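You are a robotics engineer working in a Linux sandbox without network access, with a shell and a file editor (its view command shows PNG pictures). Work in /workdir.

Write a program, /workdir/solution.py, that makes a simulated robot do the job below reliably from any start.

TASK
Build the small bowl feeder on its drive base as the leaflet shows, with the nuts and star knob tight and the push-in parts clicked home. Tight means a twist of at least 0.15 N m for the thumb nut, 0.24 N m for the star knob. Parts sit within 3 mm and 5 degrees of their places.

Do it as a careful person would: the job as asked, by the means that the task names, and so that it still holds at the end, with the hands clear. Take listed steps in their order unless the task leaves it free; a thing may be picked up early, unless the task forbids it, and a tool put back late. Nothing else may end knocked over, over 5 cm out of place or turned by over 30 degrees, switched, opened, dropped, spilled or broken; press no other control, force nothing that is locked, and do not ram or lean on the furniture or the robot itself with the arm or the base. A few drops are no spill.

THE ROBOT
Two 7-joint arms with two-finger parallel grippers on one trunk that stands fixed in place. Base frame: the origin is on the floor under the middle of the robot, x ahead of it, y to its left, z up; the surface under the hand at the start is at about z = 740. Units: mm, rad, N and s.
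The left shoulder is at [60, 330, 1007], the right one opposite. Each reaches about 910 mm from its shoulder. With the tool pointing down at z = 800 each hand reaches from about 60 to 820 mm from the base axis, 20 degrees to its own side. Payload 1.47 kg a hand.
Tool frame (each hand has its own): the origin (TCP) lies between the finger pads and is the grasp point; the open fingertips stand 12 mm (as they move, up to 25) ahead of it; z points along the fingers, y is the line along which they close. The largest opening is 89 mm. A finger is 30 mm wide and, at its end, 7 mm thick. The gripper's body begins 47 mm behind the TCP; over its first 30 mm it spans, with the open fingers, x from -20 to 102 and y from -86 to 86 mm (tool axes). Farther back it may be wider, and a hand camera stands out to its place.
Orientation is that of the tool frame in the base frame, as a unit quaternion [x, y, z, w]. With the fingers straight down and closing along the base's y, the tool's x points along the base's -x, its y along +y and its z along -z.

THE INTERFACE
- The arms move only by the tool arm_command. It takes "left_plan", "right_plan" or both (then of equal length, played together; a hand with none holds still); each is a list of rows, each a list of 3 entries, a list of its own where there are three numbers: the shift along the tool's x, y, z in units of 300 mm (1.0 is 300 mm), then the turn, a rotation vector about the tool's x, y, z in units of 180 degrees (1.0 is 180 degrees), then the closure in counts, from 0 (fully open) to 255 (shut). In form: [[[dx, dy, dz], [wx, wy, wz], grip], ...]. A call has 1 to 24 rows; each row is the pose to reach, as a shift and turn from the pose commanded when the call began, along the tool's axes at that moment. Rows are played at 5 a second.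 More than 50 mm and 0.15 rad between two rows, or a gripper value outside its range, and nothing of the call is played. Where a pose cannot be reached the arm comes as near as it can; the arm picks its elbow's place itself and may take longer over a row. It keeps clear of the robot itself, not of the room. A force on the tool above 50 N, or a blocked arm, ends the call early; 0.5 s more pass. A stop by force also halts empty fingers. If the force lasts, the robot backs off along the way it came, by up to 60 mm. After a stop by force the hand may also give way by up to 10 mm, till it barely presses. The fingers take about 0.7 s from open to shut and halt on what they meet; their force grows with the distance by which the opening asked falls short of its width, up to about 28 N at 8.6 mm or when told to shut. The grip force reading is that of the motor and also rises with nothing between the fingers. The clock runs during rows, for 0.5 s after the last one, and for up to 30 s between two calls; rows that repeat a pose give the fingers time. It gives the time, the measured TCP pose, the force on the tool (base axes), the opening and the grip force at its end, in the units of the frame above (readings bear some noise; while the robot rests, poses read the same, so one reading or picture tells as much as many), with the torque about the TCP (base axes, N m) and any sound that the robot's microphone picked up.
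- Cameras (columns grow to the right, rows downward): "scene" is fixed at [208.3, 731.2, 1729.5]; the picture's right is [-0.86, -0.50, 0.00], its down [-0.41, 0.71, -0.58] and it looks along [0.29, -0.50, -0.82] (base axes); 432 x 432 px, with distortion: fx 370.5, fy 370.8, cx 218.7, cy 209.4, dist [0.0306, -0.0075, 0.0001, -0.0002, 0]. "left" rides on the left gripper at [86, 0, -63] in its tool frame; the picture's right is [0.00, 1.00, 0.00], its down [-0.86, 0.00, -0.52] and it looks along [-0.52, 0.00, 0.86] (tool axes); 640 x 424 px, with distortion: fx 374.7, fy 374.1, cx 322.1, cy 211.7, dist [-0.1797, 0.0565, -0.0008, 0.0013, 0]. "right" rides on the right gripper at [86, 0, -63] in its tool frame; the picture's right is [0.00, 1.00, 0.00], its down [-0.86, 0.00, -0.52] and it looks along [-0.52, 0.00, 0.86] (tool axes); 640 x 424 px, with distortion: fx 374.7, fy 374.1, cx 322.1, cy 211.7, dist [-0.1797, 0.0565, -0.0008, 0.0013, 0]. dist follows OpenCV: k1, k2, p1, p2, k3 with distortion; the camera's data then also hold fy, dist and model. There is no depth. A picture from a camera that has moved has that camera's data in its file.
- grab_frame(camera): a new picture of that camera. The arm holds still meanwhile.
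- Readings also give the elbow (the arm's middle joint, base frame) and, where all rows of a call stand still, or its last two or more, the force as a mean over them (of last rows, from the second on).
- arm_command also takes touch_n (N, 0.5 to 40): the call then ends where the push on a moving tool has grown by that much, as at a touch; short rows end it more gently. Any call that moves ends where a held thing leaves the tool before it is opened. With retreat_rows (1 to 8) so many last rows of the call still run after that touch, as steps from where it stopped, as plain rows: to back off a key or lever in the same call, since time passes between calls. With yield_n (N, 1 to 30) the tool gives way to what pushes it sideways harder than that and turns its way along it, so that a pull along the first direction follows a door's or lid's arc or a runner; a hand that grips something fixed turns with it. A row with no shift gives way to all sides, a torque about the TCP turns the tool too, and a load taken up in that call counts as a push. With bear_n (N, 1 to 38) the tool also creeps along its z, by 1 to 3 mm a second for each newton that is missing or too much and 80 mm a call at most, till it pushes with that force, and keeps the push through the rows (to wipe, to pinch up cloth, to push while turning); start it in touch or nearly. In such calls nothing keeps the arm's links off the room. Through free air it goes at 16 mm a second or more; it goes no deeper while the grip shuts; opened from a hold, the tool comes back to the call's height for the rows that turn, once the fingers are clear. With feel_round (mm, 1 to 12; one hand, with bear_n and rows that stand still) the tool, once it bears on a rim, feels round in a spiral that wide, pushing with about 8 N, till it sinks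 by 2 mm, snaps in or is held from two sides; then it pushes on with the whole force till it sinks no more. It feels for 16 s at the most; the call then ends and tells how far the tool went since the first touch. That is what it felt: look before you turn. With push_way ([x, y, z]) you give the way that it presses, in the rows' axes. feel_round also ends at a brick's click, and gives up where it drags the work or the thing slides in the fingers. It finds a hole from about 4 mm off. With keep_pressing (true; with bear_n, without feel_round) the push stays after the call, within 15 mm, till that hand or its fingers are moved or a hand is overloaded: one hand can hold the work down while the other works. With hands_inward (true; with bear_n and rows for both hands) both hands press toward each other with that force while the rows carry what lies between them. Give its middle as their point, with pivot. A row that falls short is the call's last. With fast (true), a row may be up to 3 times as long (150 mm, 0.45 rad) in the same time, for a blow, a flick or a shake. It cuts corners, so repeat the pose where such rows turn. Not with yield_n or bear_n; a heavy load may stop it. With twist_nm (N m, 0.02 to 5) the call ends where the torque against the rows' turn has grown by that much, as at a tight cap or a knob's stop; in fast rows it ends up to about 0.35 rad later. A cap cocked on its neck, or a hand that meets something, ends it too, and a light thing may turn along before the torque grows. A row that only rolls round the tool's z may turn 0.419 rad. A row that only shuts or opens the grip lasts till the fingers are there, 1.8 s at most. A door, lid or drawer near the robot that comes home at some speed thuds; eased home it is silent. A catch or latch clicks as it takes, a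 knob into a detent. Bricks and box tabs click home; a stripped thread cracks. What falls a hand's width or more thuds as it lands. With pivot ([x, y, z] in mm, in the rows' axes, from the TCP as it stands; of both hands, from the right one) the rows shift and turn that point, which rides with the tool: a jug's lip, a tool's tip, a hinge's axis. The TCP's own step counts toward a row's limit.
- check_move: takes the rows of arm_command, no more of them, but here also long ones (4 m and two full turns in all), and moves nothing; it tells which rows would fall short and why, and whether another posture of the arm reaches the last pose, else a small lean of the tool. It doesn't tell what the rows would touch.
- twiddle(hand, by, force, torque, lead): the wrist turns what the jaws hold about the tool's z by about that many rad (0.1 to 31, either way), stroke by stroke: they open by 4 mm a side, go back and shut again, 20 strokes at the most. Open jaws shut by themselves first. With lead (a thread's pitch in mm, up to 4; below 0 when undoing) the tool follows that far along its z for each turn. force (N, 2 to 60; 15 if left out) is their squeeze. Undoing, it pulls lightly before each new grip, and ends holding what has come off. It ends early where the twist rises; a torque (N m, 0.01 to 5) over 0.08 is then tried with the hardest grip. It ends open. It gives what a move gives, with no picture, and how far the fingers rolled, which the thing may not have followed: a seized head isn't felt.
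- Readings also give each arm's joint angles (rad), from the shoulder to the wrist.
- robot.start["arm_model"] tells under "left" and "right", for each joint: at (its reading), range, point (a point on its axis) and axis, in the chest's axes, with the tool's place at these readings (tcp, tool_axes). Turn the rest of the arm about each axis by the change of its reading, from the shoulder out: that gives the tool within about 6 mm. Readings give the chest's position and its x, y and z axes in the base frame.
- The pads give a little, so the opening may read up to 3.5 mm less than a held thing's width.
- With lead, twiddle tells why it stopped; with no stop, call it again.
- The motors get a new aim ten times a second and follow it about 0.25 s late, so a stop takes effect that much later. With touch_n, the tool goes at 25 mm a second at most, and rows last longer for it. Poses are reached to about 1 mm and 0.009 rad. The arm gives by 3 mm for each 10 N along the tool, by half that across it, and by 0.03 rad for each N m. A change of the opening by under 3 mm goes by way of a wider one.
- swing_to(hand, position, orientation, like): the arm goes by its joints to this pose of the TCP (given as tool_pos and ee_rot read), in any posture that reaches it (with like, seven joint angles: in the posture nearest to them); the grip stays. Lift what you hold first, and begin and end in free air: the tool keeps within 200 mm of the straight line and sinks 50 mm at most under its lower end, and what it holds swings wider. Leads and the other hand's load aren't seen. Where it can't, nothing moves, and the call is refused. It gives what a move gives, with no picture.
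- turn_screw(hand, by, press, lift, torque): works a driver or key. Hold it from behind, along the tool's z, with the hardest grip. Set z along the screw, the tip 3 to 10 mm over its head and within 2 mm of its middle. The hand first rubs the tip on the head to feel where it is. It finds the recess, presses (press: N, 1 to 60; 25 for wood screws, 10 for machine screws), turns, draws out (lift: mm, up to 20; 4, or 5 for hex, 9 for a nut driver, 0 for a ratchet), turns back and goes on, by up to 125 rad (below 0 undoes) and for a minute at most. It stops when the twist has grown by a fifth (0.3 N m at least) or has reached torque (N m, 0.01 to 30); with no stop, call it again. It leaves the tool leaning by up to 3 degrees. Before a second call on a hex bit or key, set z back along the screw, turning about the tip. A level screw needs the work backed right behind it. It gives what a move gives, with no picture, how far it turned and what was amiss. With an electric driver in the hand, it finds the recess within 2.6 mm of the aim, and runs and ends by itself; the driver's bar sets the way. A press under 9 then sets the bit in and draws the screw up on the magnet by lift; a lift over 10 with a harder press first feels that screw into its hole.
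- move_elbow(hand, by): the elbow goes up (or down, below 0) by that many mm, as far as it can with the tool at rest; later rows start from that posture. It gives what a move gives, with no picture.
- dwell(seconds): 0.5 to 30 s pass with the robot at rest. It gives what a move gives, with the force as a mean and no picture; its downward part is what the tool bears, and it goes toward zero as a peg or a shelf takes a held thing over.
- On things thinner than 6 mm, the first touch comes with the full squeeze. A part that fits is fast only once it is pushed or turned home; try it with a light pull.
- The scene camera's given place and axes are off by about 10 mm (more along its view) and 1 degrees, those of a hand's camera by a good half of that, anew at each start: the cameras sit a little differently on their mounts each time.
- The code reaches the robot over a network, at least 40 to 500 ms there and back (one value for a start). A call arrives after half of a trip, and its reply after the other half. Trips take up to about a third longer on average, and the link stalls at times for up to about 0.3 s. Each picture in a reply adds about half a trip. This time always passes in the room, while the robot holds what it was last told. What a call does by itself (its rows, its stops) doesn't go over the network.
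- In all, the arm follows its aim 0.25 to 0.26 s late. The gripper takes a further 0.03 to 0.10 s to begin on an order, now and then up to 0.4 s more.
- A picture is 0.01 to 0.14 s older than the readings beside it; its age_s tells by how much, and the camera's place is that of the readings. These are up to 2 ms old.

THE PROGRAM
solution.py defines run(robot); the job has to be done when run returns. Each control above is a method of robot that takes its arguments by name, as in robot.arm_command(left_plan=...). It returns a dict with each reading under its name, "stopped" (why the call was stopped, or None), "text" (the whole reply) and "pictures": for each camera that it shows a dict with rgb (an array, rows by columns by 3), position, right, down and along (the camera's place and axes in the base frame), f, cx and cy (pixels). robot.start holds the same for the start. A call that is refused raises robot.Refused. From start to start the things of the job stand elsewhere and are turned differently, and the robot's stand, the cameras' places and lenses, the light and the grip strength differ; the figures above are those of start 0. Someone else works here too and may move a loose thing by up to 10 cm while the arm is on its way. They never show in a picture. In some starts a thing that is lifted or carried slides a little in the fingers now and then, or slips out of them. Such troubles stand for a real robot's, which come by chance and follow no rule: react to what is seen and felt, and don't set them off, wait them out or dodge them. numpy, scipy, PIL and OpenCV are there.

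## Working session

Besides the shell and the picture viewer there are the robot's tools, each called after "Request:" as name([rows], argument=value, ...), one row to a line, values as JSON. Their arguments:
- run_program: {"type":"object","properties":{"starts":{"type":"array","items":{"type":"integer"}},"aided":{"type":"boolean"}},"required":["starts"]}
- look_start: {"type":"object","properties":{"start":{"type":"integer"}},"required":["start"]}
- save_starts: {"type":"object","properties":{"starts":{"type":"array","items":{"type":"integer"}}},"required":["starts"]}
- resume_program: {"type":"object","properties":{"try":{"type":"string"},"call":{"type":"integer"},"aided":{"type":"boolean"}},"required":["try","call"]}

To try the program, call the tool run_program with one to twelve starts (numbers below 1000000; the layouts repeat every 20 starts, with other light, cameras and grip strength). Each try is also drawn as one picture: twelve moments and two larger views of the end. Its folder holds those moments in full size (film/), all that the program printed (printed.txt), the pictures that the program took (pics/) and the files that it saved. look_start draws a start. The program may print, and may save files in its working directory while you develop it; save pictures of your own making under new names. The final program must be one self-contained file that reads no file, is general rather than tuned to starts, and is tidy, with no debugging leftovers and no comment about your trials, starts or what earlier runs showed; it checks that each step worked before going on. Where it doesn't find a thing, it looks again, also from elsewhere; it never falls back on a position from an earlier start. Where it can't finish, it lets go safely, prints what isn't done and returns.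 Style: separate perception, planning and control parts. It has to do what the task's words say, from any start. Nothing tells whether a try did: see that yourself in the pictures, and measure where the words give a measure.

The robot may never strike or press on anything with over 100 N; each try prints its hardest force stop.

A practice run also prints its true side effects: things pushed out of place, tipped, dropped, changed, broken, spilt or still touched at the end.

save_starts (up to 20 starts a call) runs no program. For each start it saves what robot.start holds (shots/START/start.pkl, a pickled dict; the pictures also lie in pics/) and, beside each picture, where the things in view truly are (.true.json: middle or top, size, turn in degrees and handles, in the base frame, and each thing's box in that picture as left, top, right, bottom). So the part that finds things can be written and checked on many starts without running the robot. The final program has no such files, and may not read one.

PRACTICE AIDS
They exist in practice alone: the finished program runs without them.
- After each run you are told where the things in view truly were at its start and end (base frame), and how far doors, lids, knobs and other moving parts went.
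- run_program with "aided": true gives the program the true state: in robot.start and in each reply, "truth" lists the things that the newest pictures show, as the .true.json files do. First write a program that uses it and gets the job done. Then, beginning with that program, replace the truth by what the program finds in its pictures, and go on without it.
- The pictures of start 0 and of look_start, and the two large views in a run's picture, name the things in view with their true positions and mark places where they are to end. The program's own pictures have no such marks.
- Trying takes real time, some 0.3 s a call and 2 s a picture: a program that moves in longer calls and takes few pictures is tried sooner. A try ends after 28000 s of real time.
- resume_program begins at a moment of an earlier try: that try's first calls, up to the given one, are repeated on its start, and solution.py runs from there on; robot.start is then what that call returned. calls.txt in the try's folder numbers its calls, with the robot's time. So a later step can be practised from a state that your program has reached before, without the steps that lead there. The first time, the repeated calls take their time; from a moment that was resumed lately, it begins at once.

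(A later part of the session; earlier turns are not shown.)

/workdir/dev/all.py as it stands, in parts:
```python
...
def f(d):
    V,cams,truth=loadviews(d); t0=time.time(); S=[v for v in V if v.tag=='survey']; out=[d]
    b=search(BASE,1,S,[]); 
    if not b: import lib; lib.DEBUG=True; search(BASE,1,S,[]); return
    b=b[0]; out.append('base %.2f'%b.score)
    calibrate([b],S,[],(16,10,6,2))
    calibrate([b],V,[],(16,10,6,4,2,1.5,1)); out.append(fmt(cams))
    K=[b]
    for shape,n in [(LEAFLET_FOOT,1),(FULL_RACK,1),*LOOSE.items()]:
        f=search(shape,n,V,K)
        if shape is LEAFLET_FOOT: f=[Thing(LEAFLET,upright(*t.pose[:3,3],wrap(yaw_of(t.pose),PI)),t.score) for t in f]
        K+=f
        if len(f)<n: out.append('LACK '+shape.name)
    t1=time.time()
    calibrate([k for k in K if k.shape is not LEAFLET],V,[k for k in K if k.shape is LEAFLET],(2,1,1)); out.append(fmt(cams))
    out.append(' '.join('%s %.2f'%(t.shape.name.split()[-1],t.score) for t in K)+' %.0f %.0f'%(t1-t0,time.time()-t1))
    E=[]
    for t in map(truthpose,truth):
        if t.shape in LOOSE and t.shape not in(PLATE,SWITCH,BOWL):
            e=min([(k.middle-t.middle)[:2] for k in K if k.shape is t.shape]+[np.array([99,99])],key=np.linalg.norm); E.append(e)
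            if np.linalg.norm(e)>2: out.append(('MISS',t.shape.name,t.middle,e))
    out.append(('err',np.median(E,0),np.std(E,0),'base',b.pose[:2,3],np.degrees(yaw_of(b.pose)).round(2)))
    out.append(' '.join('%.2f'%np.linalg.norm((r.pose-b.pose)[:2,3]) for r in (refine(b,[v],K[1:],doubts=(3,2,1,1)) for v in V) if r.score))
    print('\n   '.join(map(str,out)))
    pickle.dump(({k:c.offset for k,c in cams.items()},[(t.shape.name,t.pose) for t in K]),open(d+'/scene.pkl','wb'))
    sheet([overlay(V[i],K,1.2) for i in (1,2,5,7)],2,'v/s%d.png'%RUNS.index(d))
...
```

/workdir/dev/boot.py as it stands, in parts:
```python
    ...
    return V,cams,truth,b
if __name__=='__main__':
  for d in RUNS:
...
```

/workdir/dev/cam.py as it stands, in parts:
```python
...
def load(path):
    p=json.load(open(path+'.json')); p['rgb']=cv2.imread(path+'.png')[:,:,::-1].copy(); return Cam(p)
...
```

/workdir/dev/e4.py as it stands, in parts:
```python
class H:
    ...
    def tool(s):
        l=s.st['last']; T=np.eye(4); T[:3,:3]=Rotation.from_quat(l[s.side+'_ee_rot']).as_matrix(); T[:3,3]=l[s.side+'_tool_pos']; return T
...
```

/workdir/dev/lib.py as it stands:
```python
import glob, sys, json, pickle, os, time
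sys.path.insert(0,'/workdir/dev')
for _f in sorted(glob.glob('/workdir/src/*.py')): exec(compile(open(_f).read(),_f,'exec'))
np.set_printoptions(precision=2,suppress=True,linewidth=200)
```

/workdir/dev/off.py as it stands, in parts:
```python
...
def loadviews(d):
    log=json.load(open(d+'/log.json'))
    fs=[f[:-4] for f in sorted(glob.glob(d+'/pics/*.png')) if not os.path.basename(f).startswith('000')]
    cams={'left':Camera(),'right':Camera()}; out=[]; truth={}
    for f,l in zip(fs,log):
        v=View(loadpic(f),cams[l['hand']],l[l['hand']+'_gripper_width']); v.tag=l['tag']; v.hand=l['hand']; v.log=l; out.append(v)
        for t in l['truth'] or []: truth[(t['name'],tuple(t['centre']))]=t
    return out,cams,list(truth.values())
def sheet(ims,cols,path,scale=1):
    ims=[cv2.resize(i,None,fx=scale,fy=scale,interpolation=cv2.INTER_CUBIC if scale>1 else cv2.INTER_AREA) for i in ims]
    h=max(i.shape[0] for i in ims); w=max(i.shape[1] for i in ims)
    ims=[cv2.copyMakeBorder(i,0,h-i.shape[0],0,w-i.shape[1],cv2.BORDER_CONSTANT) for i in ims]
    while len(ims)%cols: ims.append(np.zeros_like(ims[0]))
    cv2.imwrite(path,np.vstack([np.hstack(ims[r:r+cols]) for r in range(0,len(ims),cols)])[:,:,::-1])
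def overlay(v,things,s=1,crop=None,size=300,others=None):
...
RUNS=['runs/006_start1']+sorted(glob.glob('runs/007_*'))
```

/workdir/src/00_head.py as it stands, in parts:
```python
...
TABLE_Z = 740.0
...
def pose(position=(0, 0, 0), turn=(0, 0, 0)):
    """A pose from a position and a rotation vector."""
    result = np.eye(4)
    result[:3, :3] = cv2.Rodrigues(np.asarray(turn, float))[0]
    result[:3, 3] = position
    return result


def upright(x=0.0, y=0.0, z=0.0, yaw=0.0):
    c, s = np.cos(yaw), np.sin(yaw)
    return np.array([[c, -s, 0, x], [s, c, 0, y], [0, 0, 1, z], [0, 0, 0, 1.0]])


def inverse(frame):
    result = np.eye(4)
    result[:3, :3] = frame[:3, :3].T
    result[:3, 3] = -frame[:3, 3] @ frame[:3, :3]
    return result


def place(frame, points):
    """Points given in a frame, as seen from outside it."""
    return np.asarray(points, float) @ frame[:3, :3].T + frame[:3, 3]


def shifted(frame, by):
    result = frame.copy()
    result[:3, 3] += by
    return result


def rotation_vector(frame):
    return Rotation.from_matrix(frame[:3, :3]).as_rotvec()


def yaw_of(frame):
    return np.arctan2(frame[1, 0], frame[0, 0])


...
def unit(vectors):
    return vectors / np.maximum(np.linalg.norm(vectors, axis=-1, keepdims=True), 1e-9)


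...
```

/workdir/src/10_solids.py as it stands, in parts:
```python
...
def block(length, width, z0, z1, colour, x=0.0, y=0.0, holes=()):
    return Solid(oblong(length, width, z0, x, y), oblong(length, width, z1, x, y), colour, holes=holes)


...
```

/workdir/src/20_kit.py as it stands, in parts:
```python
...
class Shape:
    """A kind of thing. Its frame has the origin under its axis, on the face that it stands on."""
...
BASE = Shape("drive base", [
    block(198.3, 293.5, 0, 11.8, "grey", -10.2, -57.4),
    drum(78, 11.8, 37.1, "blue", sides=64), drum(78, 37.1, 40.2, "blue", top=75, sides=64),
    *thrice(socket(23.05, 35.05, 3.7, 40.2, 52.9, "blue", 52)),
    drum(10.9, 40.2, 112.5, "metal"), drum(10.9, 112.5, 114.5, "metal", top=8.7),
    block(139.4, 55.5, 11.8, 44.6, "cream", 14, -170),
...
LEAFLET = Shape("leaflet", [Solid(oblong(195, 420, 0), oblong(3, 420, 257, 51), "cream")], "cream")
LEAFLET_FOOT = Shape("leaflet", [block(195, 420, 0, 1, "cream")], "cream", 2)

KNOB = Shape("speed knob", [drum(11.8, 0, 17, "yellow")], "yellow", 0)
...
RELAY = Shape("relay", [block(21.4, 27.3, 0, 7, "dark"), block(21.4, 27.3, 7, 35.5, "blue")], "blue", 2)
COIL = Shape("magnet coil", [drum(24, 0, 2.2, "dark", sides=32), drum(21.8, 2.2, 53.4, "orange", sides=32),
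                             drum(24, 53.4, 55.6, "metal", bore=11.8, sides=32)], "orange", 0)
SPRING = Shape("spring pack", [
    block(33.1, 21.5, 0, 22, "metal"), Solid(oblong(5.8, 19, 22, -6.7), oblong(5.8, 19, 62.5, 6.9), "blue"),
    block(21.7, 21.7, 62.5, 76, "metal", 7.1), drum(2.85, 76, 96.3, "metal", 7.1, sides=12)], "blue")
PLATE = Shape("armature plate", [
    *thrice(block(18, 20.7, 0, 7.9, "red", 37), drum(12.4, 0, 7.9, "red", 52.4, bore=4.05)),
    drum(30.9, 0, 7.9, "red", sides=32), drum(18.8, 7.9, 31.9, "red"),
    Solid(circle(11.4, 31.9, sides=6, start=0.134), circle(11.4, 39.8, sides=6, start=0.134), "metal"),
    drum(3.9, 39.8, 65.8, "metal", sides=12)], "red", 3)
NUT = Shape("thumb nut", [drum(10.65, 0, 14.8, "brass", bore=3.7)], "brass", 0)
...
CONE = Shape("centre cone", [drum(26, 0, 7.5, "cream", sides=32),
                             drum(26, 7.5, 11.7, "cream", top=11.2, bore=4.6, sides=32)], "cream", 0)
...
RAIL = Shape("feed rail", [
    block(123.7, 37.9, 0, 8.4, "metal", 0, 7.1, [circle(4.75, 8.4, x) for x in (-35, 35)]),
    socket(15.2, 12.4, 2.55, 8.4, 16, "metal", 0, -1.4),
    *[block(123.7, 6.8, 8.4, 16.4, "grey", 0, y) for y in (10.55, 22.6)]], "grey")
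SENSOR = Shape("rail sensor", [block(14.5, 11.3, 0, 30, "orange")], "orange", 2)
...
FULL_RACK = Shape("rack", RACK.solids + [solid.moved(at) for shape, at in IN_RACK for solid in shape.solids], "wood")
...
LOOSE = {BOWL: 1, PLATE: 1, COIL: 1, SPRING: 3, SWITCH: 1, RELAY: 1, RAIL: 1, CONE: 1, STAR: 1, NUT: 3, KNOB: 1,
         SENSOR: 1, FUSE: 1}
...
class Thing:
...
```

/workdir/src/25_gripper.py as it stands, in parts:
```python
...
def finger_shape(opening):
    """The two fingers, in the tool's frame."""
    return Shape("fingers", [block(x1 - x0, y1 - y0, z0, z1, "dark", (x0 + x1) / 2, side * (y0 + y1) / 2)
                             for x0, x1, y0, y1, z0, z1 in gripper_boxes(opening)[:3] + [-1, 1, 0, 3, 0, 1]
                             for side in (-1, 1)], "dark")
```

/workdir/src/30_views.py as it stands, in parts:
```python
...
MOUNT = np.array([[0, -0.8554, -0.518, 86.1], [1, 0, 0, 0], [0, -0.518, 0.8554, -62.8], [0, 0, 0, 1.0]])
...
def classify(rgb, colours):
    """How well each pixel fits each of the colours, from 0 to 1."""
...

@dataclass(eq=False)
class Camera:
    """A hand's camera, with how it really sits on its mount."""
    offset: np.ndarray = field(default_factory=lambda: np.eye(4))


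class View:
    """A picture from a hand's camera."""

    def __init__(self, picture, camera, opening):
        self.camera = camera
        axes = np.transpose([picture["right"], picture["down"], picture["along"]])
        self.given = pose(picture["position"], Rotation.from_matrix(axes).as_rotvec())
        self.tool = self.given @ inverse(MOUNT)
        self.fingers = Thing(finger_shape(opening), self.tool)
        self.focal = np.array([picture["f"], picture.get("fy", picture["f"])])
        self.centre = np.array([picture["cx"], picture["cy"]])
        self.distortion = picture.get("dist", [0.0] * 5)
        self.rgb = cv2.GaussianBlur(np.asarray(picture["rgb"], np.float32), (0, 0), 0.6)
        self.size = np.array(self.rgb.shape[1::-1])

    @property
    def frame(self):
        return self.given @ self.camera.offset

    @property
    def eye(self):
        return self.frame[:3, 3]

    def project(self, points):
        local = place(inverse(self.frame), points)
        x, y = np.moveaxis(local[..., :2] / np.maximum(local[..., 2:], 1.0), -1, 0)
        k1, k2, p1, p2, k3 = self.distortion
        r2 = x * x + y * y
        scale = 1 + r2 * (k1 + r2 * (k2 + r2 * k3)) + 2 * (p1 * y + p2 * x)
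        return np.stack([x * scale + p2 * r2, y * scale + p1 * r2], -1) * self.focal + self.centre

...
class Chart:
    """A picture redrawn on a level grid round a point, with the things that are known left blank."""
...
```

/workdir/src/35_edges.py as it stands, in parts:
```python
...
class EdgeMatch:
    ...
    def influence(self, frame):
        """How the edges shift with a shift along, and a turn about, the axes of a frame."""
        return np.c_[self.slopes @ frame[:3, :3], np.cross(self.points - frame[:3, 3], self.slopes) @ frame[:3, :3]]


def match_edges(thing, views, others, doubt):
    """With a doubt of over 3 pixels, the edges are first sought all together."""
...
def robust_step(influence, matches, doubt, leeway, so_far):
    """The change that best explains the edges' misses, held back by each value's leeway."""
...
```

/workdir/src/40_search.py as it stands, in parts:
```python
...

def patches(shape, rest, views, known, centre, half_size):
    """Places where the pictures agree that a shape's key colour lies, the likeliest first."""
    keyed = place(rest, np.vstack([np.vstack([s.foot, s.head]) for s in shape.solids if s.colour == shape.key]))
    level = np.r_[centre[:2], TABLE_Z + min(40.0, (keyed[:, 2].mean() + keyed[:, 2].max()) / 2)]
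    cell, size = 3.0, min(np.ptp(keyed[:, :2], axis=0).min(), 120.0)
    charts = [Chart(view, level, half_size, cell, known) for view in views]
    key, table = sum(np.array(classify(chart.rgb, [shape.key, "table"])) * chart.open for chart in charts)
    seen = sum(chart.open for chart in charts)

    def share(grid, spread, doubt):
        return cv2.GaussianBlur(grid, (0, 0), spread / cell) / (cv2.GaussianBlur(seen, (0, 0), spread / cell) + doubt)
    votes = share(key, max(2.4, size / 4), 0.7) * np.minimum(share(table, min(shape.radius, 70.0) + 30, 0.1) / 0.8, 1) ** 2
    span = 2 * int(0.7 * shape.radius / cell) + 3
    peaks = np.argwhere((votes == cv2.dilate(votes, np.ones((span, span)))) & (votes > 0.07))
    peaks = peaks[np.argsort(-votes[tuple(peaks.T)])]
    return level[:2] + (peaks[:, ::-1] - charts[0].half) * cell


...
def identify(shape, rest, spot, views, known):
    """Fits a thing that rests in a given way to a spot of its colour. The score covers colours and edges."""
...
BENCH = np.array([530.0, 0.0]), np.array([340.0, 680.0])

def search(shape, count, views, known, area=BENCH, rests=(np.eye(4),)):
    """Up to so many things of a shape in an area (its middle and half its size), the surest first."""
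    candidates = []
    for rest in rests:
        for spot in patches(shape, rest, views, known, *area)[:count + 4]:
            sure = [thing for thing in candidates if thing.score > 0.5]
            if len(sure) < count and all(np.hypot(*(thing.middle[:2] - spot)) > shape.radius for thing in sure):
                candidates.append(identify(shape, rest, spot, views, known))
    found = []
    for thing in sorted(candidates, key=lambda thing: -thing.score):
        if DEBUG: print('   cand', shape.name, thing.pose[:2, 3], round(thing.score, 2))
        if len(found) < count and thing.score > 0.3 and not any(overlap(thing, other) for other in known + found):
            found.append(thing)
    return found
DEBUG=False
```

```bash
cd /workdir && cat > dev/t2.py <<'E'
from off import *
for d in (RUNS[3],RUNS[4],RUNS[0]):
    V,cams,truth=loadviews(d); print(d)
    fs=[f for f in sorted(glob.glob(d+'/pics/*.json')) if not os.path.basename(f).startswith('000')]
    for v,f in zip(V,fs):
        l=v.log; T=pose(l[v.hand+'_tool_pos'],Rotation.from_quat(l[v.hand+'_ee_rot']).as_rotvec())
        print('  ',v.hand,v.tag,v.tool[:3,3]-T[:3,3],100*rotation_vector(v.tool@inverse(T)),json.load(open(f))['age_s'],T[:3,3])
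E
python dev/t2.py
```

```text
runs/007_start2
   left survey [-0.47  0.67  0.52] [-0.21 -0.02  0.1 ] 0.031 [ 510.2  384.9 1078.8]
   left survey [-0.76  0.66  0.61] [-0.22 -0.02  0.09] 0.032 [ 511.6   67.7 1081.5]
   left survey [-0.45  0.81  0.81] [-0.09  0.12  0.  ] 0.031 [ 509.   252.8 1078.5]
   left survey [-0.42  0.97  0.7 ] [ 0.12 -0.14  0.06] 0.022 [ 512.3  576.3 1082.6]
   right survey [0.98 1.26 1.79] [-0.08  0.03  0.01] 0.03 [ 509.1 -385.6 1079.3]
   right survey [1.14 1.08 1.45] [ 0.15 -0.    0.  ] 0.044 [ 509.7  -65.6 1079.1]
   right survey [1.35 0.97 1.41] [-0.26 -0.03  0.07] 0.042 [ 510.4 -254.4 1079.1]
   right survey [1.32 1.19 1.51] [-0.2   0.05  0.16] 0.013 [ 510.6 -575.1 1079.9]
   left base [-0.65  0.63  0.45] [-0.05  0.15  0.1 ] 0.046 [480.2  91.1 974.2]
   left base [-0.45  0.76  0.89] [-0.01 -0.11  0.01] 0.018 [484.3   5.9 974.5]
   left base [-0.67  0.61  0.32] [-0.02  0.12 -0.03] 0.034 [380.1 -20.4 975.2]
   right base [1.37 0.65 1.59] [-0.12  0.03  0.  ] 0.024 [482.5 -55.2 971.4]
   right base [1.45 0.92 1.64] [ 0.08 -0.07  0.1 ] 0.02 [483.7  28.7 975.5]
   right base [0.98 1.09 1.61] [ 0.    0.08 -0.13] 0.026 [377.3  49.9 976.2]
runs/007_start3
   left survey [ 0.54 -0.41  0.72] [-0.14  0.19  0.01] 0.024 [ 511.3  384.8 1080.3]
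   left survey [ 0.58 -0.22  0.54] [-0.19  0.11  0.25] 0.024 [ 507.6   68.5 1080.8]
   left survey [ 1.05 -0.06  0.78] [ 0.05 -0.05  0.08] 0.028 [ 510.3  254.  1080.4]
   left survey [ 0.8  -0.05  0.76] [ 0.07 -0.05  0.01] 0.05 [ 509.9  572.8 1081.8]
   right survey [ 0.31 -1.17  1.49] [0.04 0.21 0.2 ] 0.034 [ 511.9 -385.5 1081.9]
   right survey [-0.03 -1.29  1.69] [0.01 0.03 0.03] 0.034 [ 507.7  -65.  1079. ]
   right survey [-0.2  -1.51  1.43] [-0.09  0.27  0.17] 0.034 [ 511.1 -252.8 1080.6]
   right survey [-0.03 -1.37  1.4 ] [-0.4   0.11  0.16] 0.037 [ 508.1 -576.7 1077.6]
   left base [0.79 0.12 0.56] [0.04 0.21 0.08] 0.05 [513.8 179.7 976.5]
   left base [ 0.89 -0.19  0.61] [-0.04  0.01  0.22] 0.052 [537.5 103.3 973.3]
   left base [0.67 0.09 0.43] [-0.21  0.17  0.1 ] 0.053 [436.6  52.2 974.4]
   right base [-0.25 -1.52  1.56] [-0.17  0.13 -0.04] 0.055 [539.1  36.1 974.8]
   right base [ 0.16 -1.5   1.78] [-0.08  0.08  0.14] 0.033 [533.5 123.5 975.7]
   right base [-0.39 -1.54  1.46] [-0.14  0.28  0.01] 0.041 [425.4 136.5 975.7]
runs/006_start1
   left survey [-0.13  0.75  0.49] [-0.25  0.03 -0.18] 0.131 [ 510.   384.8 1079.2]
   left survey [-0.12  0.56  0.28] [-0.19 -0.02 -0.07] 0.131 [ 509.6   65.9 1078.8]
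   left survey [0.17 0.2  0.99] [ 0.01 -0.08 -0.02] 0.123 [ 509.3  253.3 1081.1]
   left survey [-0.14  0.54  0.38] [ 0.05 -0.2  -0.05] 0.133 [ 510.5  573.4 1081.6]
   right survey [1.06 0.23 1.54] [-0.27 -0.07 -0.1 ] 0.121 [ 510.3 -384.3 1082.4]
   right survey [1.19 0.24 1.22] [-0.26 -0.1  -0.09] 0.124 [ 510.6  -67.2 1079.5]
   right survey [ 1.16 -0.14  1.11] [-0.18  0.04 -0.1 ] 0.105 [ 509.8 -252.3 1079.3]
   right survey [1.01 0.38 1.22] [-0.11  0.09 -0.01] 0.126 [ 510.1 -574.2 1082.9]
   left base [-0.29  0.56  0.8 ] [-0.   -0.27 -0.01] 0.133 [577.   32.5 975.3]
   left base [-0.42  0.58  0.27] [-0.29 -0.1   0.02] 0.115 [583.8 -51.9 974.7]
   left base [-0.82  0.27  0.59] [-0.22 -0.02 -0.05] 0.11 [477.1 -81.2 976. ]
   right base [1.   0.36 1.46] [-0.2  -0.24 -0.03] 0.107 [ 568.6 -113.9  973.8]
   right base [1.3  0.49 1.27] [-0.16 -0.07 -0.19] 0.133 [585.4 -34.1 976.2]
   right base [1.17 0.69 1.32] [-0.2   0.03 -0.26] 0.104 [483.    9.1 975.2]
```

```bash
cd /workdir && cat > dev/cal2.py <<'E'
from off import *
from boot import truthpose
from multiprocessing import Pool
SH={s.name:s for s in [BASE,LEAFLET,FULL_RACK,*LOOSE]}
def restore(d):
    V,cams,truth=loadviews(d); offs,K=pickle.load(open(d+'/scene.pkl','rb'))
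    for k in cams: cams[k].offset=offs[k]
    return V,cams,truth,[Thing(SH[n],p) for n,p in K]
def cal(things,V,others,doubts,world,intr,perview=0):
    cams=list(dict.fromkeys(v.camera for v in V)); n=len(things)
    lee=np.r_[np.tile(MOUNT_LEEWAY,2),np.tile(np.array([2,2,2,.005,.005,.005])*world,2),np.tile(np.array([4,4,4,4,.03,.03])*intr,2),np.tile(ON_TABLE,n),np.tile(np.array([1,1,1,.003,.003,.003])*perview,len(V))]
    tot=np.zeros(len(lee)); C=pose([500,0,900])
    for doubt in doubts:
        M,R=[],[]
        for k,t in enumerate(things):
            for m in match_edges(t,V,[o for o in things+others if o is not t],doubt):
                v=m.view; c=cams.index(v.camera); row=np.zeros((len(m.misses),len(lee)//6,6))
                row[:,c]=-m.influence(v.frame); row[:,2+c]=-m.influence(C); row[:,6+k]=m.influence(t.pose); row[:,6+n+V.index(v)]=-m.influence(v.frame)
                px=v.project(m.points); ac=unit((m.slopes@v.frame[:3,:3])[:,:2]); q=(px-v.centre)/v.focal; r2=(q**2).sum(1)
                row[:,4+c]=np.c_[q*ac,ac,(q*ac).sum(1)*r2*374,(q*ac).sum(1)*r2*r2*374]
                M.append(m); R.append(row.reshape(len(row),-1))
        st=robust_step(np.vstack(R),M,doubt,lee,tot); tot+=st; st=st.reshape(-1,2,3)
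        for c,cam in enumerate(cams): cam.offset=cam.offset@pose(*st[c])
        for j,v in enumerate(V):
            c=cams.index(v.camera); v.given=C@pose(*st[2+c])@inverse(C)@v.given@pose(*st[6+n+j]); s=st[4+c].ravel()
            v.focal=v.focal+s[:2]; v.centre=v.centre+s[2:4]; v.distortion=list(np.array(v.distortion)+[s[4],s[5],0,0,0])
        for t,s in zip(things,st[6:]): t.pose=t.pose@pose(*s)
    sc=[np.sum([(m.lengths*m.clarity*np.exp(-(m.misses/.5)**2)).sum() for m in M if m.view.camera is c])/np.sum([(m.lengths*m.clarity).sum() for m in M if m.view.camera is c]) for c in cams]
    return tot.reshape(-1,6),sc
def f(a):
    d,world,intr,pv=a
    V,cams,truth,K=restore(d); T=[k for k in K if k.shape in (BASE,NUT,KNOB,RAIL,PLATE,CONE,SENSOR,RELAY,COIL)]
    tot,sc=cal(T,V,[k for k in K if k not in T],(5,4,2,1.5,1,1),world,intr,pv)
    E=[min([(k.middle-t.middle)[:2] for k in T if k.shape is t.shape],key=np.linalg.norm) for t in map(truthpose,truth) if t.shape in (NUT,RAIL,CONE,COIL)]
    s='%s %s fit %s err %s %s base %s\n'%(d,a[1:],np.array(sc),np.mean(E,0),np.std(E,0),T[0].pose[:2,3])
    for c in (0,1): s+='    %s'%np.r_[list(cams.values())[c].offset[:3,3],100*rotation_vector(list(cams.values())[c].offset)]+(' W %s'%(tot[2+c]*[1,1,1,100,100,100]) if world else '')+(' I %s'%(tot[4+c]*[1,1,1,1,100,100]) if intr else '')+'\n'
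    if pv: s+=str(tot[-len(V):]*[1,1,1,100,100,100])
    print(s,end='')
if __name__=='__main__':
    cv2.setNumThreads(1)
    with Pool(2) as p: p.map(f,[(RUNS[i],w,n,0) for i in (3,4) for w,n in((0,0),(1,0),(0,1),(1,1))],1)
E
time OMP_NUM_THREADS=1 OPENBLAS_NUM_THREADS=1 python -u dev/cal2.py
```

```text
runs/007_start2 (1, 0, 0) fit [0.58 0.72] err [0.02 0.8 ] [0.37 0.41] base [480.27  55.85]
    [ 4.25 -2.85 -5.75 -0.11  0.18 -0.35] W [0.95 0.11 0.17 0.02 0.02 0.04]
    [-3.71 -3.59 -0.98  0.35 -0.21  0.33] W [-0.88 -0.11 -1.25 -0.    0.01 -0.02]
runs/007_start2 (0, 0, 0) fit [0.33 0.67] err [0.62 0.8 ] [0.49 0.3 ] base [481.09  56.01]
    [ 1.66 -4.74 -4.97 -0.5   0.77 -0.69]
    [-3.79 -4.02  0.04  0.39 -0.19  0.31]
runs/007_start2 (0, 1, 0) fit [0.36 0.67] err [0.67 0.84] [0.46 0.26] base [481.08  56.01]
    [ 1.85 -5.91 -9.64 -0.93  1.09 -0.69] I [ 5.43  5.73  1.59  0.29 -0.76  0.73]
    [-3.85 -3.96 -0.12  0.3  -0.4   0.3 ] I [ 0.08 -0.13 -0.86  0.41  0.3  -0.35]
runs/007_start2 (1, 1, 0) fit [0.59 0.72] err [0.01 0.83] [0.34 0.38] base [480.26  55.86]
    [ 4.24 -2.95 -5.89 -0.14  0.16 -0.36] W [0.94 0.12 0.1  0.01 0.02 0.03] I [-0.07  0.33 -0.08 -0.03 -0.01  0.07]
    [-3.78 -3.63 -1.    0.43 -0.4   0.33] W [-0.87 -0.12 -1.31  0.02  0.02 -0.02] I [-0.15 -0.09 -0.8  -0.4   0.17 -0.14]
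runs/007_start3 (0, 0, 0) fit [0.62 0.37] err [-0.51 -1.31] [0.72 0.52] base [530.22 154.77]
    [ 0.47 -2.06 12.88  0.39 -0.11  0.1 ]
    [-0.34 -7.26 -1.92  0.12  0.78  0.19]
runs/007_start3 (1, 0, 0) fit [0.7  0.59] err [-0.19 -0.83] [0.41 0.3 ] base [529.88 154.25]
    [ 0.31 -1.72 12.17  0.39 -0.06 -0.06] W [-0.48 -0.86 -0.98  0.11 -0.09 -0.03]
    [ 0.21 -6.21 -1.64  0.25  0.68  0.09] W [ 0.46  0.81 -1.   -0.    0.01  0.02]
runs/007_start3 (0, 1, 0) fit [0.62 0.36] err [-0.46 -1.32] [0.7  0.41] base [530.24 154.69]
    [ 0.46 -2.06 13.45  0.36 -0.52  0.18] I [-0.65 -0.11 -1.56  0.13 -0.34 -0.59]
    [-0.52 -7.56  2.87  1.5   0.88  0.18] I [-4.74 -4.22  0.22 -5.25  0.59 -0.22]
runs/007_start3 (1, 1, 0) fit [0.7 0.6] err [-0.16 -0.83] [0.38 0.29] base [529.87 154.28]
    [ 0.32 -1.78 11.92  0.3  -0.02 -0.06] W [-0.5  -0.82 -1.06  0.11 -0.1  -0.03] I [ 0.23  0.57  0.14  0.21 -0.28  0.13]
    [ 0.16 -6.34 -0.82  0.71  0.56  0.09] W [ 0.47  0.78 -1.08  0.04  0.02  0.02] I [-0.74 -0.73 -0.56 -1.93 -0.27  0.25]
real	1m2.555s
user	1m49.968s
sys	0m9.603s
```

```bash
cd /workdir && cat > dev/cal3.py <<'E'
from cal2 import *
def rd(v):
    l=v.log; return pose(l[v.hand+'_tool_pos'],Rotation.from_quat(l[v.hand+'_ee_rot']).as_rotvec())
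def g(a):
    d,mode=a
    V,cams,truth,K=restore(d); T=[k for k in K if k.shape in (BASE,NUT,KNOB,RAIL,PLATE,CONE,SENSOR,RELAY,COIL)]
    B={h:np.mean([rd(v)[:3,3]-v.tool[:3,3] for v in V if v.hand==h],0) for h in cams}
    for v in V: v.given=shifted(v.given,B[v.hand]) if mode=='cam' else rd(v)@MOUNT
    tot,sc=cal(T,V,[k for k in K if k not in T],(5,4,2,1.5,1,1),np.array([1,1,0,0,0,0]),0)
    E=[min([(k.middle-t.middle)[:2] for k in T if k.shape is t.shape],key=np.linalg.norm) for t in map(truthpose,truth) if t.shape in (NUT,RAIL,CONE,COIL)]
    print(d,mode,'fit',np.array(sc),'err',np.mean(E,0),np.std(E,0),'base',T[0].pose[:2,3],'B',B['left'],B['right'],'W',tot[2][:2],tot[3][:2])
if __name__=='__main__':
    cv2.setNumThreads(1)
    with Pool(2) as p: p.map(g,[(d,m) for d in RUNS for m in('cam','read')],1)
E
time OMP_NUM_THREADS=1 OPENBLAS_NUM_THREADS=1 python -u dev/cal3.py
```

```text
runs/006_start1 cam fit [0.64 0.63] err [ 0.36 -0.61] [0.31 0.38] base [580.05   4.95] B [ 0.25 -0.49 -0.54] [-1.12 -0.32 -1.3 ] W [0.1  0.01] [-0.02  0.03]
runs/006_start1 read fit [0.65 0.58] err [0.27 0.15] [0.26 0.24] base [579.88   5.32] B [ 0.25 -0.49 -0.54] [-1.12 -0.32 -1.3 ] W [ 0.06 -0.05] [0.03 0.01]
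runs/007_start0 cam fit [0.65 0.62] err [0.38 0.69] [0.27 0.32] base [530.08 155.86] B [ 0.72 -0.13 -0.25] [-0.1  -1.43 -1.52] W [-0.01 -0.04] [0.   0.15]
runs/007_start0 read fit [0.63 0.6 ] err [ 0.03 -0.1 ] [0.3  0.41] base [529.74 155.32] B [ 0.72 -0.13 -0.25] [-0.1  -1.43 -1.52] W [ 0.05 -0.02] [-0.03  0.2 ]
runs/007_start12 read fit [0.64 0.56] err [-0.23  0.21] [0.29 0.23] base [479.75 -44.73] B [-0.26  0.85 -0.55] [ 1.41  0.33 -1.67] W [-0.05  0.01] [ 0.   -0.04]
runs/007_start12 cam fit [0.68 0.57] err [0.07 0.31] [0.25 0.27] base [480.   -44.75] B [-0.26  0.85 -0.55] [ 1.41  0.33 -1.67] W [-0.1  -0.03] [ 0.02 -0.01]
runs/007_start2 read fit [0.55 0.7 ] err [-0.09  0.19] [0.23 0.46] base [479.98  55.19] B [ 0.55 -0.73 -0.61] [-1.23 -1.02 -1.57] W [-0.04  0.01] [0.13 0.05]
runs/007_start2 cam fit [0.58 0.72] err [-0.25 -0.02] [0.34 0.41] base [479.93  55.02] B [ 0.55 -0.73 -0.61] [-1.23 -1.02 -1.57] W [ 0.07 -0.01] [0.03 0.1 ]
runs/007_start3 read fit [0.67 0.56] err [-0.12 -0.02] [0.32 0.15] base [529.81 155.12] B [-0.76  0.1  -0.63] [ 0.06  1.42 -1.54] W [ 0.08 -0.05] [-0.11 -0.09]
runs/007_start3 cam fit [0.69 0.59] err [-0.61 -0.22] [0.4  0.31] base [529.47 154.9 ] B [-0.76  0.1  -0.63] [ 0.06  1.42 -1.54] W [ 0.01 -0.17] [0.02 0.06]
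runs/007_start5 read fit [0.67 0.64] err [-0.11  0.01] [0.31 0.17] base [479.99 105.1 ] B [ 0.18 -0.63 -0.57] [-1.07 -0.46 -1.35] W [ 0.18 -0.04] [-0.03  0.05]
runs/007_start5 cam fit [0.63 0.64] err [ 0.64 -0.41] [0.26 0.22] base [480.54 104.97] B [ 0.18 -0.63 -0.57] [-1.07 -0.46 -1.35] W [0.06 0.07] [ 0.01 -0.03]
runs/007_start9 cam fit [0.54 0.69] err [0.09 0.03] [0.29 0.38] base [479.95 -45.03] B [ 0.57 -0.3  -0.5 ] [-0.59 -0.82 -1.19] W [0.   0.07] [0.05 0.01]
runs/007_start9 read fit [0.53 0.66] err [0.37 0.32] [0.23 0.47] base [480.11 -44.86] B [ 0.57 -0.3  -0.5 ] [-0.59 -0.82 -1.19] W [-0.13 -0.01] [0.15 0.05]
real	1m54.156s
user	3m23.772s
sys	0m17.905s
```

```bash
cd /workdir && python - <<'E'
s=open('src/30_views.py').read()
a=s.index('@dataclass(eq=False)\nclass Camera'); b=s.index('        self.focal =')
s=s[:a]+'''class Camera:
    """A hand's camera: how it really sits on its mount, and how its data differ from the arm's readings."""

    def __init__(self):
        self.offset, self.bias, self.count = np.eye(4), np.zeros(6), 0

    def compare(self, given, tool):
        expected = tool @ MOUNT
        difference = np.r_[expected[:3, 3] - given[:3, 3], rotation_vector(expected @ inverse(given))]
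        self.count += 1
        self.bias += (difference - self.bias) / self.count

    def unbiased(self, given):
        result = pose(turn=self.bias[3:]) @ given
        result[:3, 3] = given[:3, 3] + self.bias[:3]
        return result


class View:
    """A picture from a hand's camera, taken with the tool at rest at a pose."""

    def __init__(self, picture, camera, tool, opening):
        axes = np.transpose([picture["right"], picture["down"], picture["along"]])
        self.camera, self.given = camera, pose(picture["position"], Rotation.from_matrix(axes).as_rotvec())
        camera.compare(self.given, tool)
        self.fingers = Thing(finger_shape(opening), tool)
'''+s[b:]
s=s.replace('''        return self.given @ self.camera.offset
''','''        return self.camera.unbiased(self.given) @ self.camera.offset

    @property
    def tool(self):
        return self.camera.unbiased(self.given) @ inverse(MOUNT)
''')
open('src/30_views.py','w').write(s)
s=open('dev/off.py').read()
s=s.replace("cams[l['hand']],l[","cams[l['hand']],pose(l[l['hand']+'_tool_pos'],Rotation.from_quat(l[l['hand']+'_ee_rot']).as_rotvec()),l[")
open('dev/off.py','w').write(s)
E
time OMP_NUM_THREADS=1 OPENBLAS_NUM_THREADS=1 python -u dev/all.py 4 5
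cat > dev/t2.py <<'E'
from cal2 import *
import lib; lib.DEBUG=True
V,cams,truth,K=restore(RUNS[5]); K=K[:6]
print(patches(SPRING,np.eye(4),V,K,*BENCH)[:12].ravel()); search(SPRING,3,V,K)
t=identify(SPRING,np.eye(4),np.array([633,165]),V,K); print(t.score,t.pose[:2,3])
V,cams,truth,K=restore(RUNS[4]); search(LEAFLET_FOOT,1,V,K[:1])
E
python dev/t2.py
```

```text
runs/007_start5
   base 0.34
   [array([-3.71, -5.16,  5.24, -0.26, -0.05, -0.48]), array([ 3.38, -3.63,  9.58,  0.61, -0.07, -0.64])]
   LACK spring pack
   [array([-3.32, -5.13,  5.23, -0.26, -0.17, -0.55]), array([ 3.58, -3.7 ,  9.53,  0.58, -0.13, -0.65])]
   base 0.34 leaflet 0.43 rack 0.41 bowl 0.62 plate 0.66 coil 0.43 pack 0.55 pack 0.53 switch 0.52 relay 0.55 rail 0.56 cone 0.76 knob 0.44 nut 0.66 nut 0.63 nut 0.55 knob 0.73 sensor 0.73 fuse 0.59 58 9
   ('MISS', 'spring pack', array([633.  , 165.  , 788.15]), array([99, 99]))
   ('err', array([ 0.02, -0.13]), array([29.72, 29.77]), 'base', array([479.97, 105.16]), np.float64(0.04))
   0.21 0.08 0.27 0.06 0.16 1.07 0.13 0.28 0.07 0.08 0.13 0.05
runs/007_start3
   base 0.36
   [array([ 0.37, -1.94, 12.26,  0.33, -0.02, -0.18]), array([-0.17, -5.71, -2.1 ,  0.32,  0.84, -0.03])]
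   [array([ 0.39, -1.94, 12.24,  0.32, -0.02, -0.17]), array([-0.03, -5.85, -2.15,  0.26,  0.79, -0.03])]
   base 0.36 leaflet 0.34 rack 0.42 bowl 0.59 plate 0.58 coil 0.40 pack 0.57 pack 0.52 pack 0.52 switch 0.55 relay 0.52 rail 0.58 cone 0.74 knob 0.51 nut 0.69 nut 0.68 nut 0.68 knob 0.70 sensor 0.59 fuse 0.53 55 12
   ('err', array([-0.2 , -0.02]), array([0.22, 0.38]), 'base', array([529.68, 155.17]), np.float64(0.06))
   0.09 0.11 0.12 0.08 0.30 2.21 0.13 0.06 0.17 0.25 0.21 0.18
[ 356. -390.  299.  192.  872. -225.  299.  681.  251.  297.  722.  678.  653.  681.  635.  165.  872. -165.  581.  672.  263.  642.  761.  642.]
   cand spring pack [297.26 193.35] 0.55
   cand spring pack [248.73 300.84] 0.53
   cand spring pack [683.41 709.04] 0.17
   cand spring pack [716.53 709.17] 0.13
   cand spring pack [292.28 709.28] 0.11
   cand spring pack [ 352.85 -387.9 ] 0.04
   cand spring pack [ 911.85 -232.34] -0.0
0.5881957509463717 [633.72 165.33]
   cand leaflet [835.09 179.44] 0.33
   cand leaflet [834.62 194.07] 0.32
   cand leaflet [ 638.39 -135.35] 0.05
   cand leaflet [415.65  35.65] -0.01
   cand leaflet [ 529.19 -333.81] -0.06
real	1m12.604s
user	2m20.543s
sys	0m1.368s
```

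```bash
cd /workdir && cat > dev/t2.py <<'E'
from cal2 import *
ims=[]
for i in (4,5):
    V,cams,truth,K=restore(RUNS[i]); L=K[1]; print(L.pose[:2,3],np.degrees(yaw_of(L.pose)))
    ims+=[overlay(V[k],[L],.8) for k in (0,1,2,3,5,6)]
sheet(ims,3,'v/a.png')
E
python dev/t2.py
```

```text
[835.12 175.51] 1.784674777867469
[114.48 673.17] -0.2656151404327718
```

View /workdir/v/a.png

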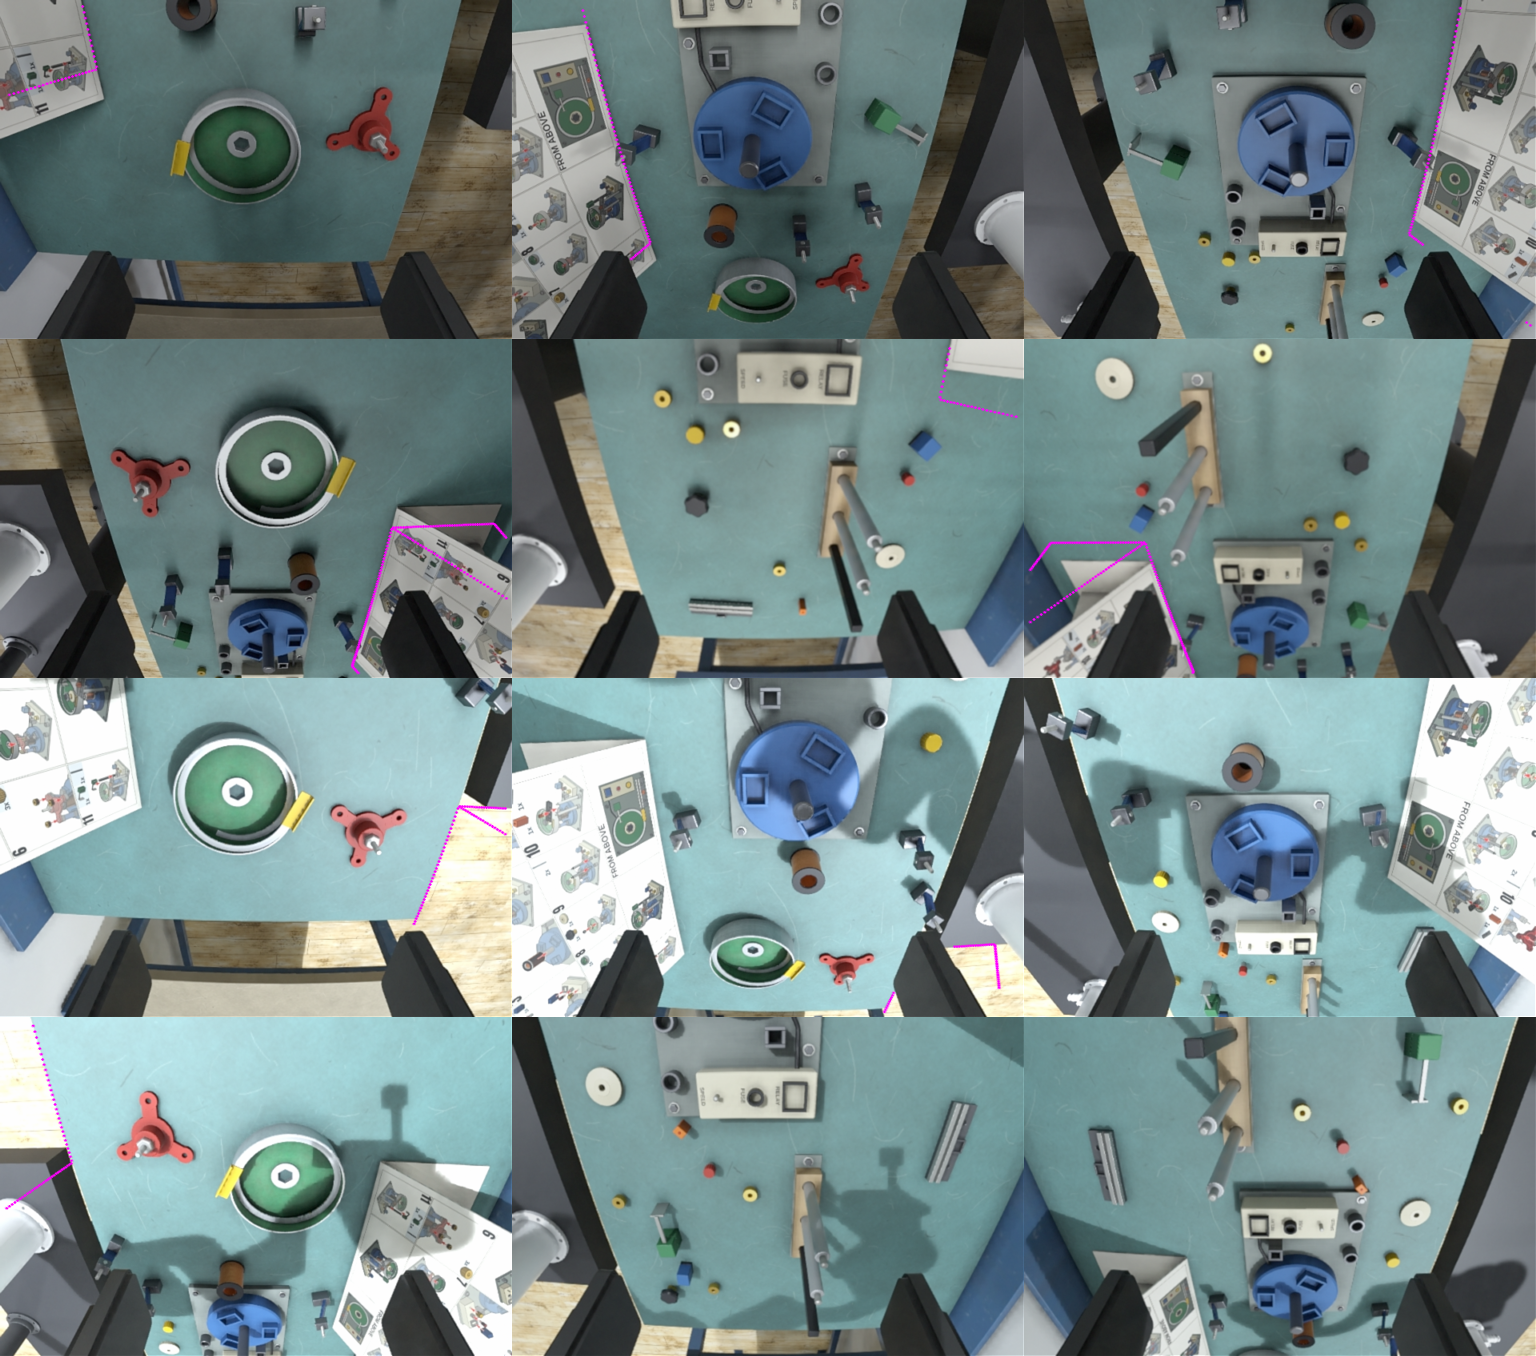

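```bash
cd /workdir && python - <<'E'
s=open('src/40_search.py').read()
a=s.index('BENCH = '); b=s.index('def search')
s=s[:a]+s[b:]
s=s.replace("def search(shape, count, views, known, area=BENCH, rests=(np.eye(4),)):","def search(shape, count, views, known, area, rests=(np.eye(4),)):")
s=s.replace('"""Up to so many things of a shape in an area (its middle and half its size), the surest first."""','"""Up to so many things of a shape in an area (its lowest and highest x and y), the surest first."""')
s=s.replace("patches(shape, rest, views, known, *area)","patches(shape, rest, views, known, area)").replace("def patches(shape, rest, views, known, centre, half_size):","def patches(shape, rest, views, known, area):")
s=s.replace("level = np.r_[centre[:2], TABLE_Z","level = np.r_[area.mean(0), TABLE_Z").replace("Chart(view, level, half_size, cell, known) for view in views]\n    key","Chart(view, level, np.ptp(area, axis=0) / 2, cell, known) for view in views]\n    key")
s=s.replace("DEBUG=False\n",'''

def find_bench(views):
    """The area of the table and the leaflet on it, from where any picture shows bare table."""
    centre, cell = np.array([580.0, 0.0, TABLE_Z]), 4.0
    charts = [Chart(view, centre, (480, 800), cell, []) for view in views]
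    votes = sum(classify(chart.rgb, ["table"])[0] * chart.open for chart in charts)
    bare = np.uint8(votes > 0.25 * sum(chart.open for chart in charts) + 0.1)
    bare = cv2.morphologyEx(bare, cv2.MORPH_OPEN, None)
    count, labels, boxes, _ = cv2.connectedComponentsWithStats(bare)
    if count < 2:
        return None, None
    left, top, width, height, _ = boxes[1 + boxes[1:, 4].argmax()]
    area = centre[:2] + (np.array([[left, top], [left + width, top + height]]) - charts[0].half) * cell
    best, leaflet = 0.5, None
    for yaw in np.radians(np.arange(-90, 90, 2)):
        x, y = np.moveaxis(place(upright(yaw=-yaw), np.mgrid[:1, -64:65, -64:65][::-1, 0].transpose(1, 2, 0) * cell), 2, 0)[:2]
        inside = (abs(x) < 97) & (abs(y) < 210)
        front, sides = (abs(x + 105) < 8) & (abs(y) < 210), (abs(x + 37) < 60) & (abs(abs(y) - 218) < 8)
        weights = np.float32(front / front.sum() / 2 + sides / sides.sum() / 2 - 2 * inside / inside.sum())
        scores = cv2.filter2D(np.float32(bare), -1, weights, borderType=cv2.BORDER_CONSTANT)
        _, score, _, spot = cv2.minMaxLoc(scores)
        if score > best:
            best, leaflet = score, Thing(LEAFLET, upright(*(centre[:2] + (spot - charts[0].half) * cell), TABLE_Z, yaw), score)
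    return area, leaflet
DEBUG=False
''')
open('src/40_search.py','w').write(s)
s=open('src/20_kit.py').read()
s=s.replace('LEAFLET_FOOT = Shape("leaflet", [block(195, 420, 0, 1, "cream")], "cream", 2)\n','')
open('src/20_kit.py','w').write(s)
E
cat > dev/t2.py <<'E'
from cal2 import *
ims=[]
for i in range(7):
    V,cams,truth,K=restore(RUNS[i]); t0=time.time(); area,L=find_bench(V); print(area.ravel(),L.pose[:2,3],np.degrees(yaw_of(L.pose)),L.score,time.time()-t0)
    if i in(0,1,4,5): ims+=[overlay(V[k],[L],.7) for k in (1,3,6)]
sheet(ims,3,'v/a.png')
E
python dev/t2.py
```

```text
[ 312. -700. 1032.  608.] [848. 188.] 2.0 0.8761348724365234 1.1880972385406494
[ 260. -556.  980.  760.] [824. 328.] 6.000000000000001 0.8951975107192993 1.4250423908233643
[ 212. -752.  932.  560.] [776. 148.] 2.0 0.8805366158485413 1.1854217052459717
[ 212. -648.  936.  656.] [784. 240.] 8.0 0.9232048392295837 1.4231600761413574
[ 260. -556.  980.  752.] [832. 216.] 2.0 0.7717736959457397 1.602433681488037
[ 208. -604.  932.  708.] [784. 256.] -2.0 0.9267128109931946 1.5534248352050781
[ 212. -748.  932.  560.] [716.  16.] 4.0 0.8667967915534973 1.4367499351501465
```

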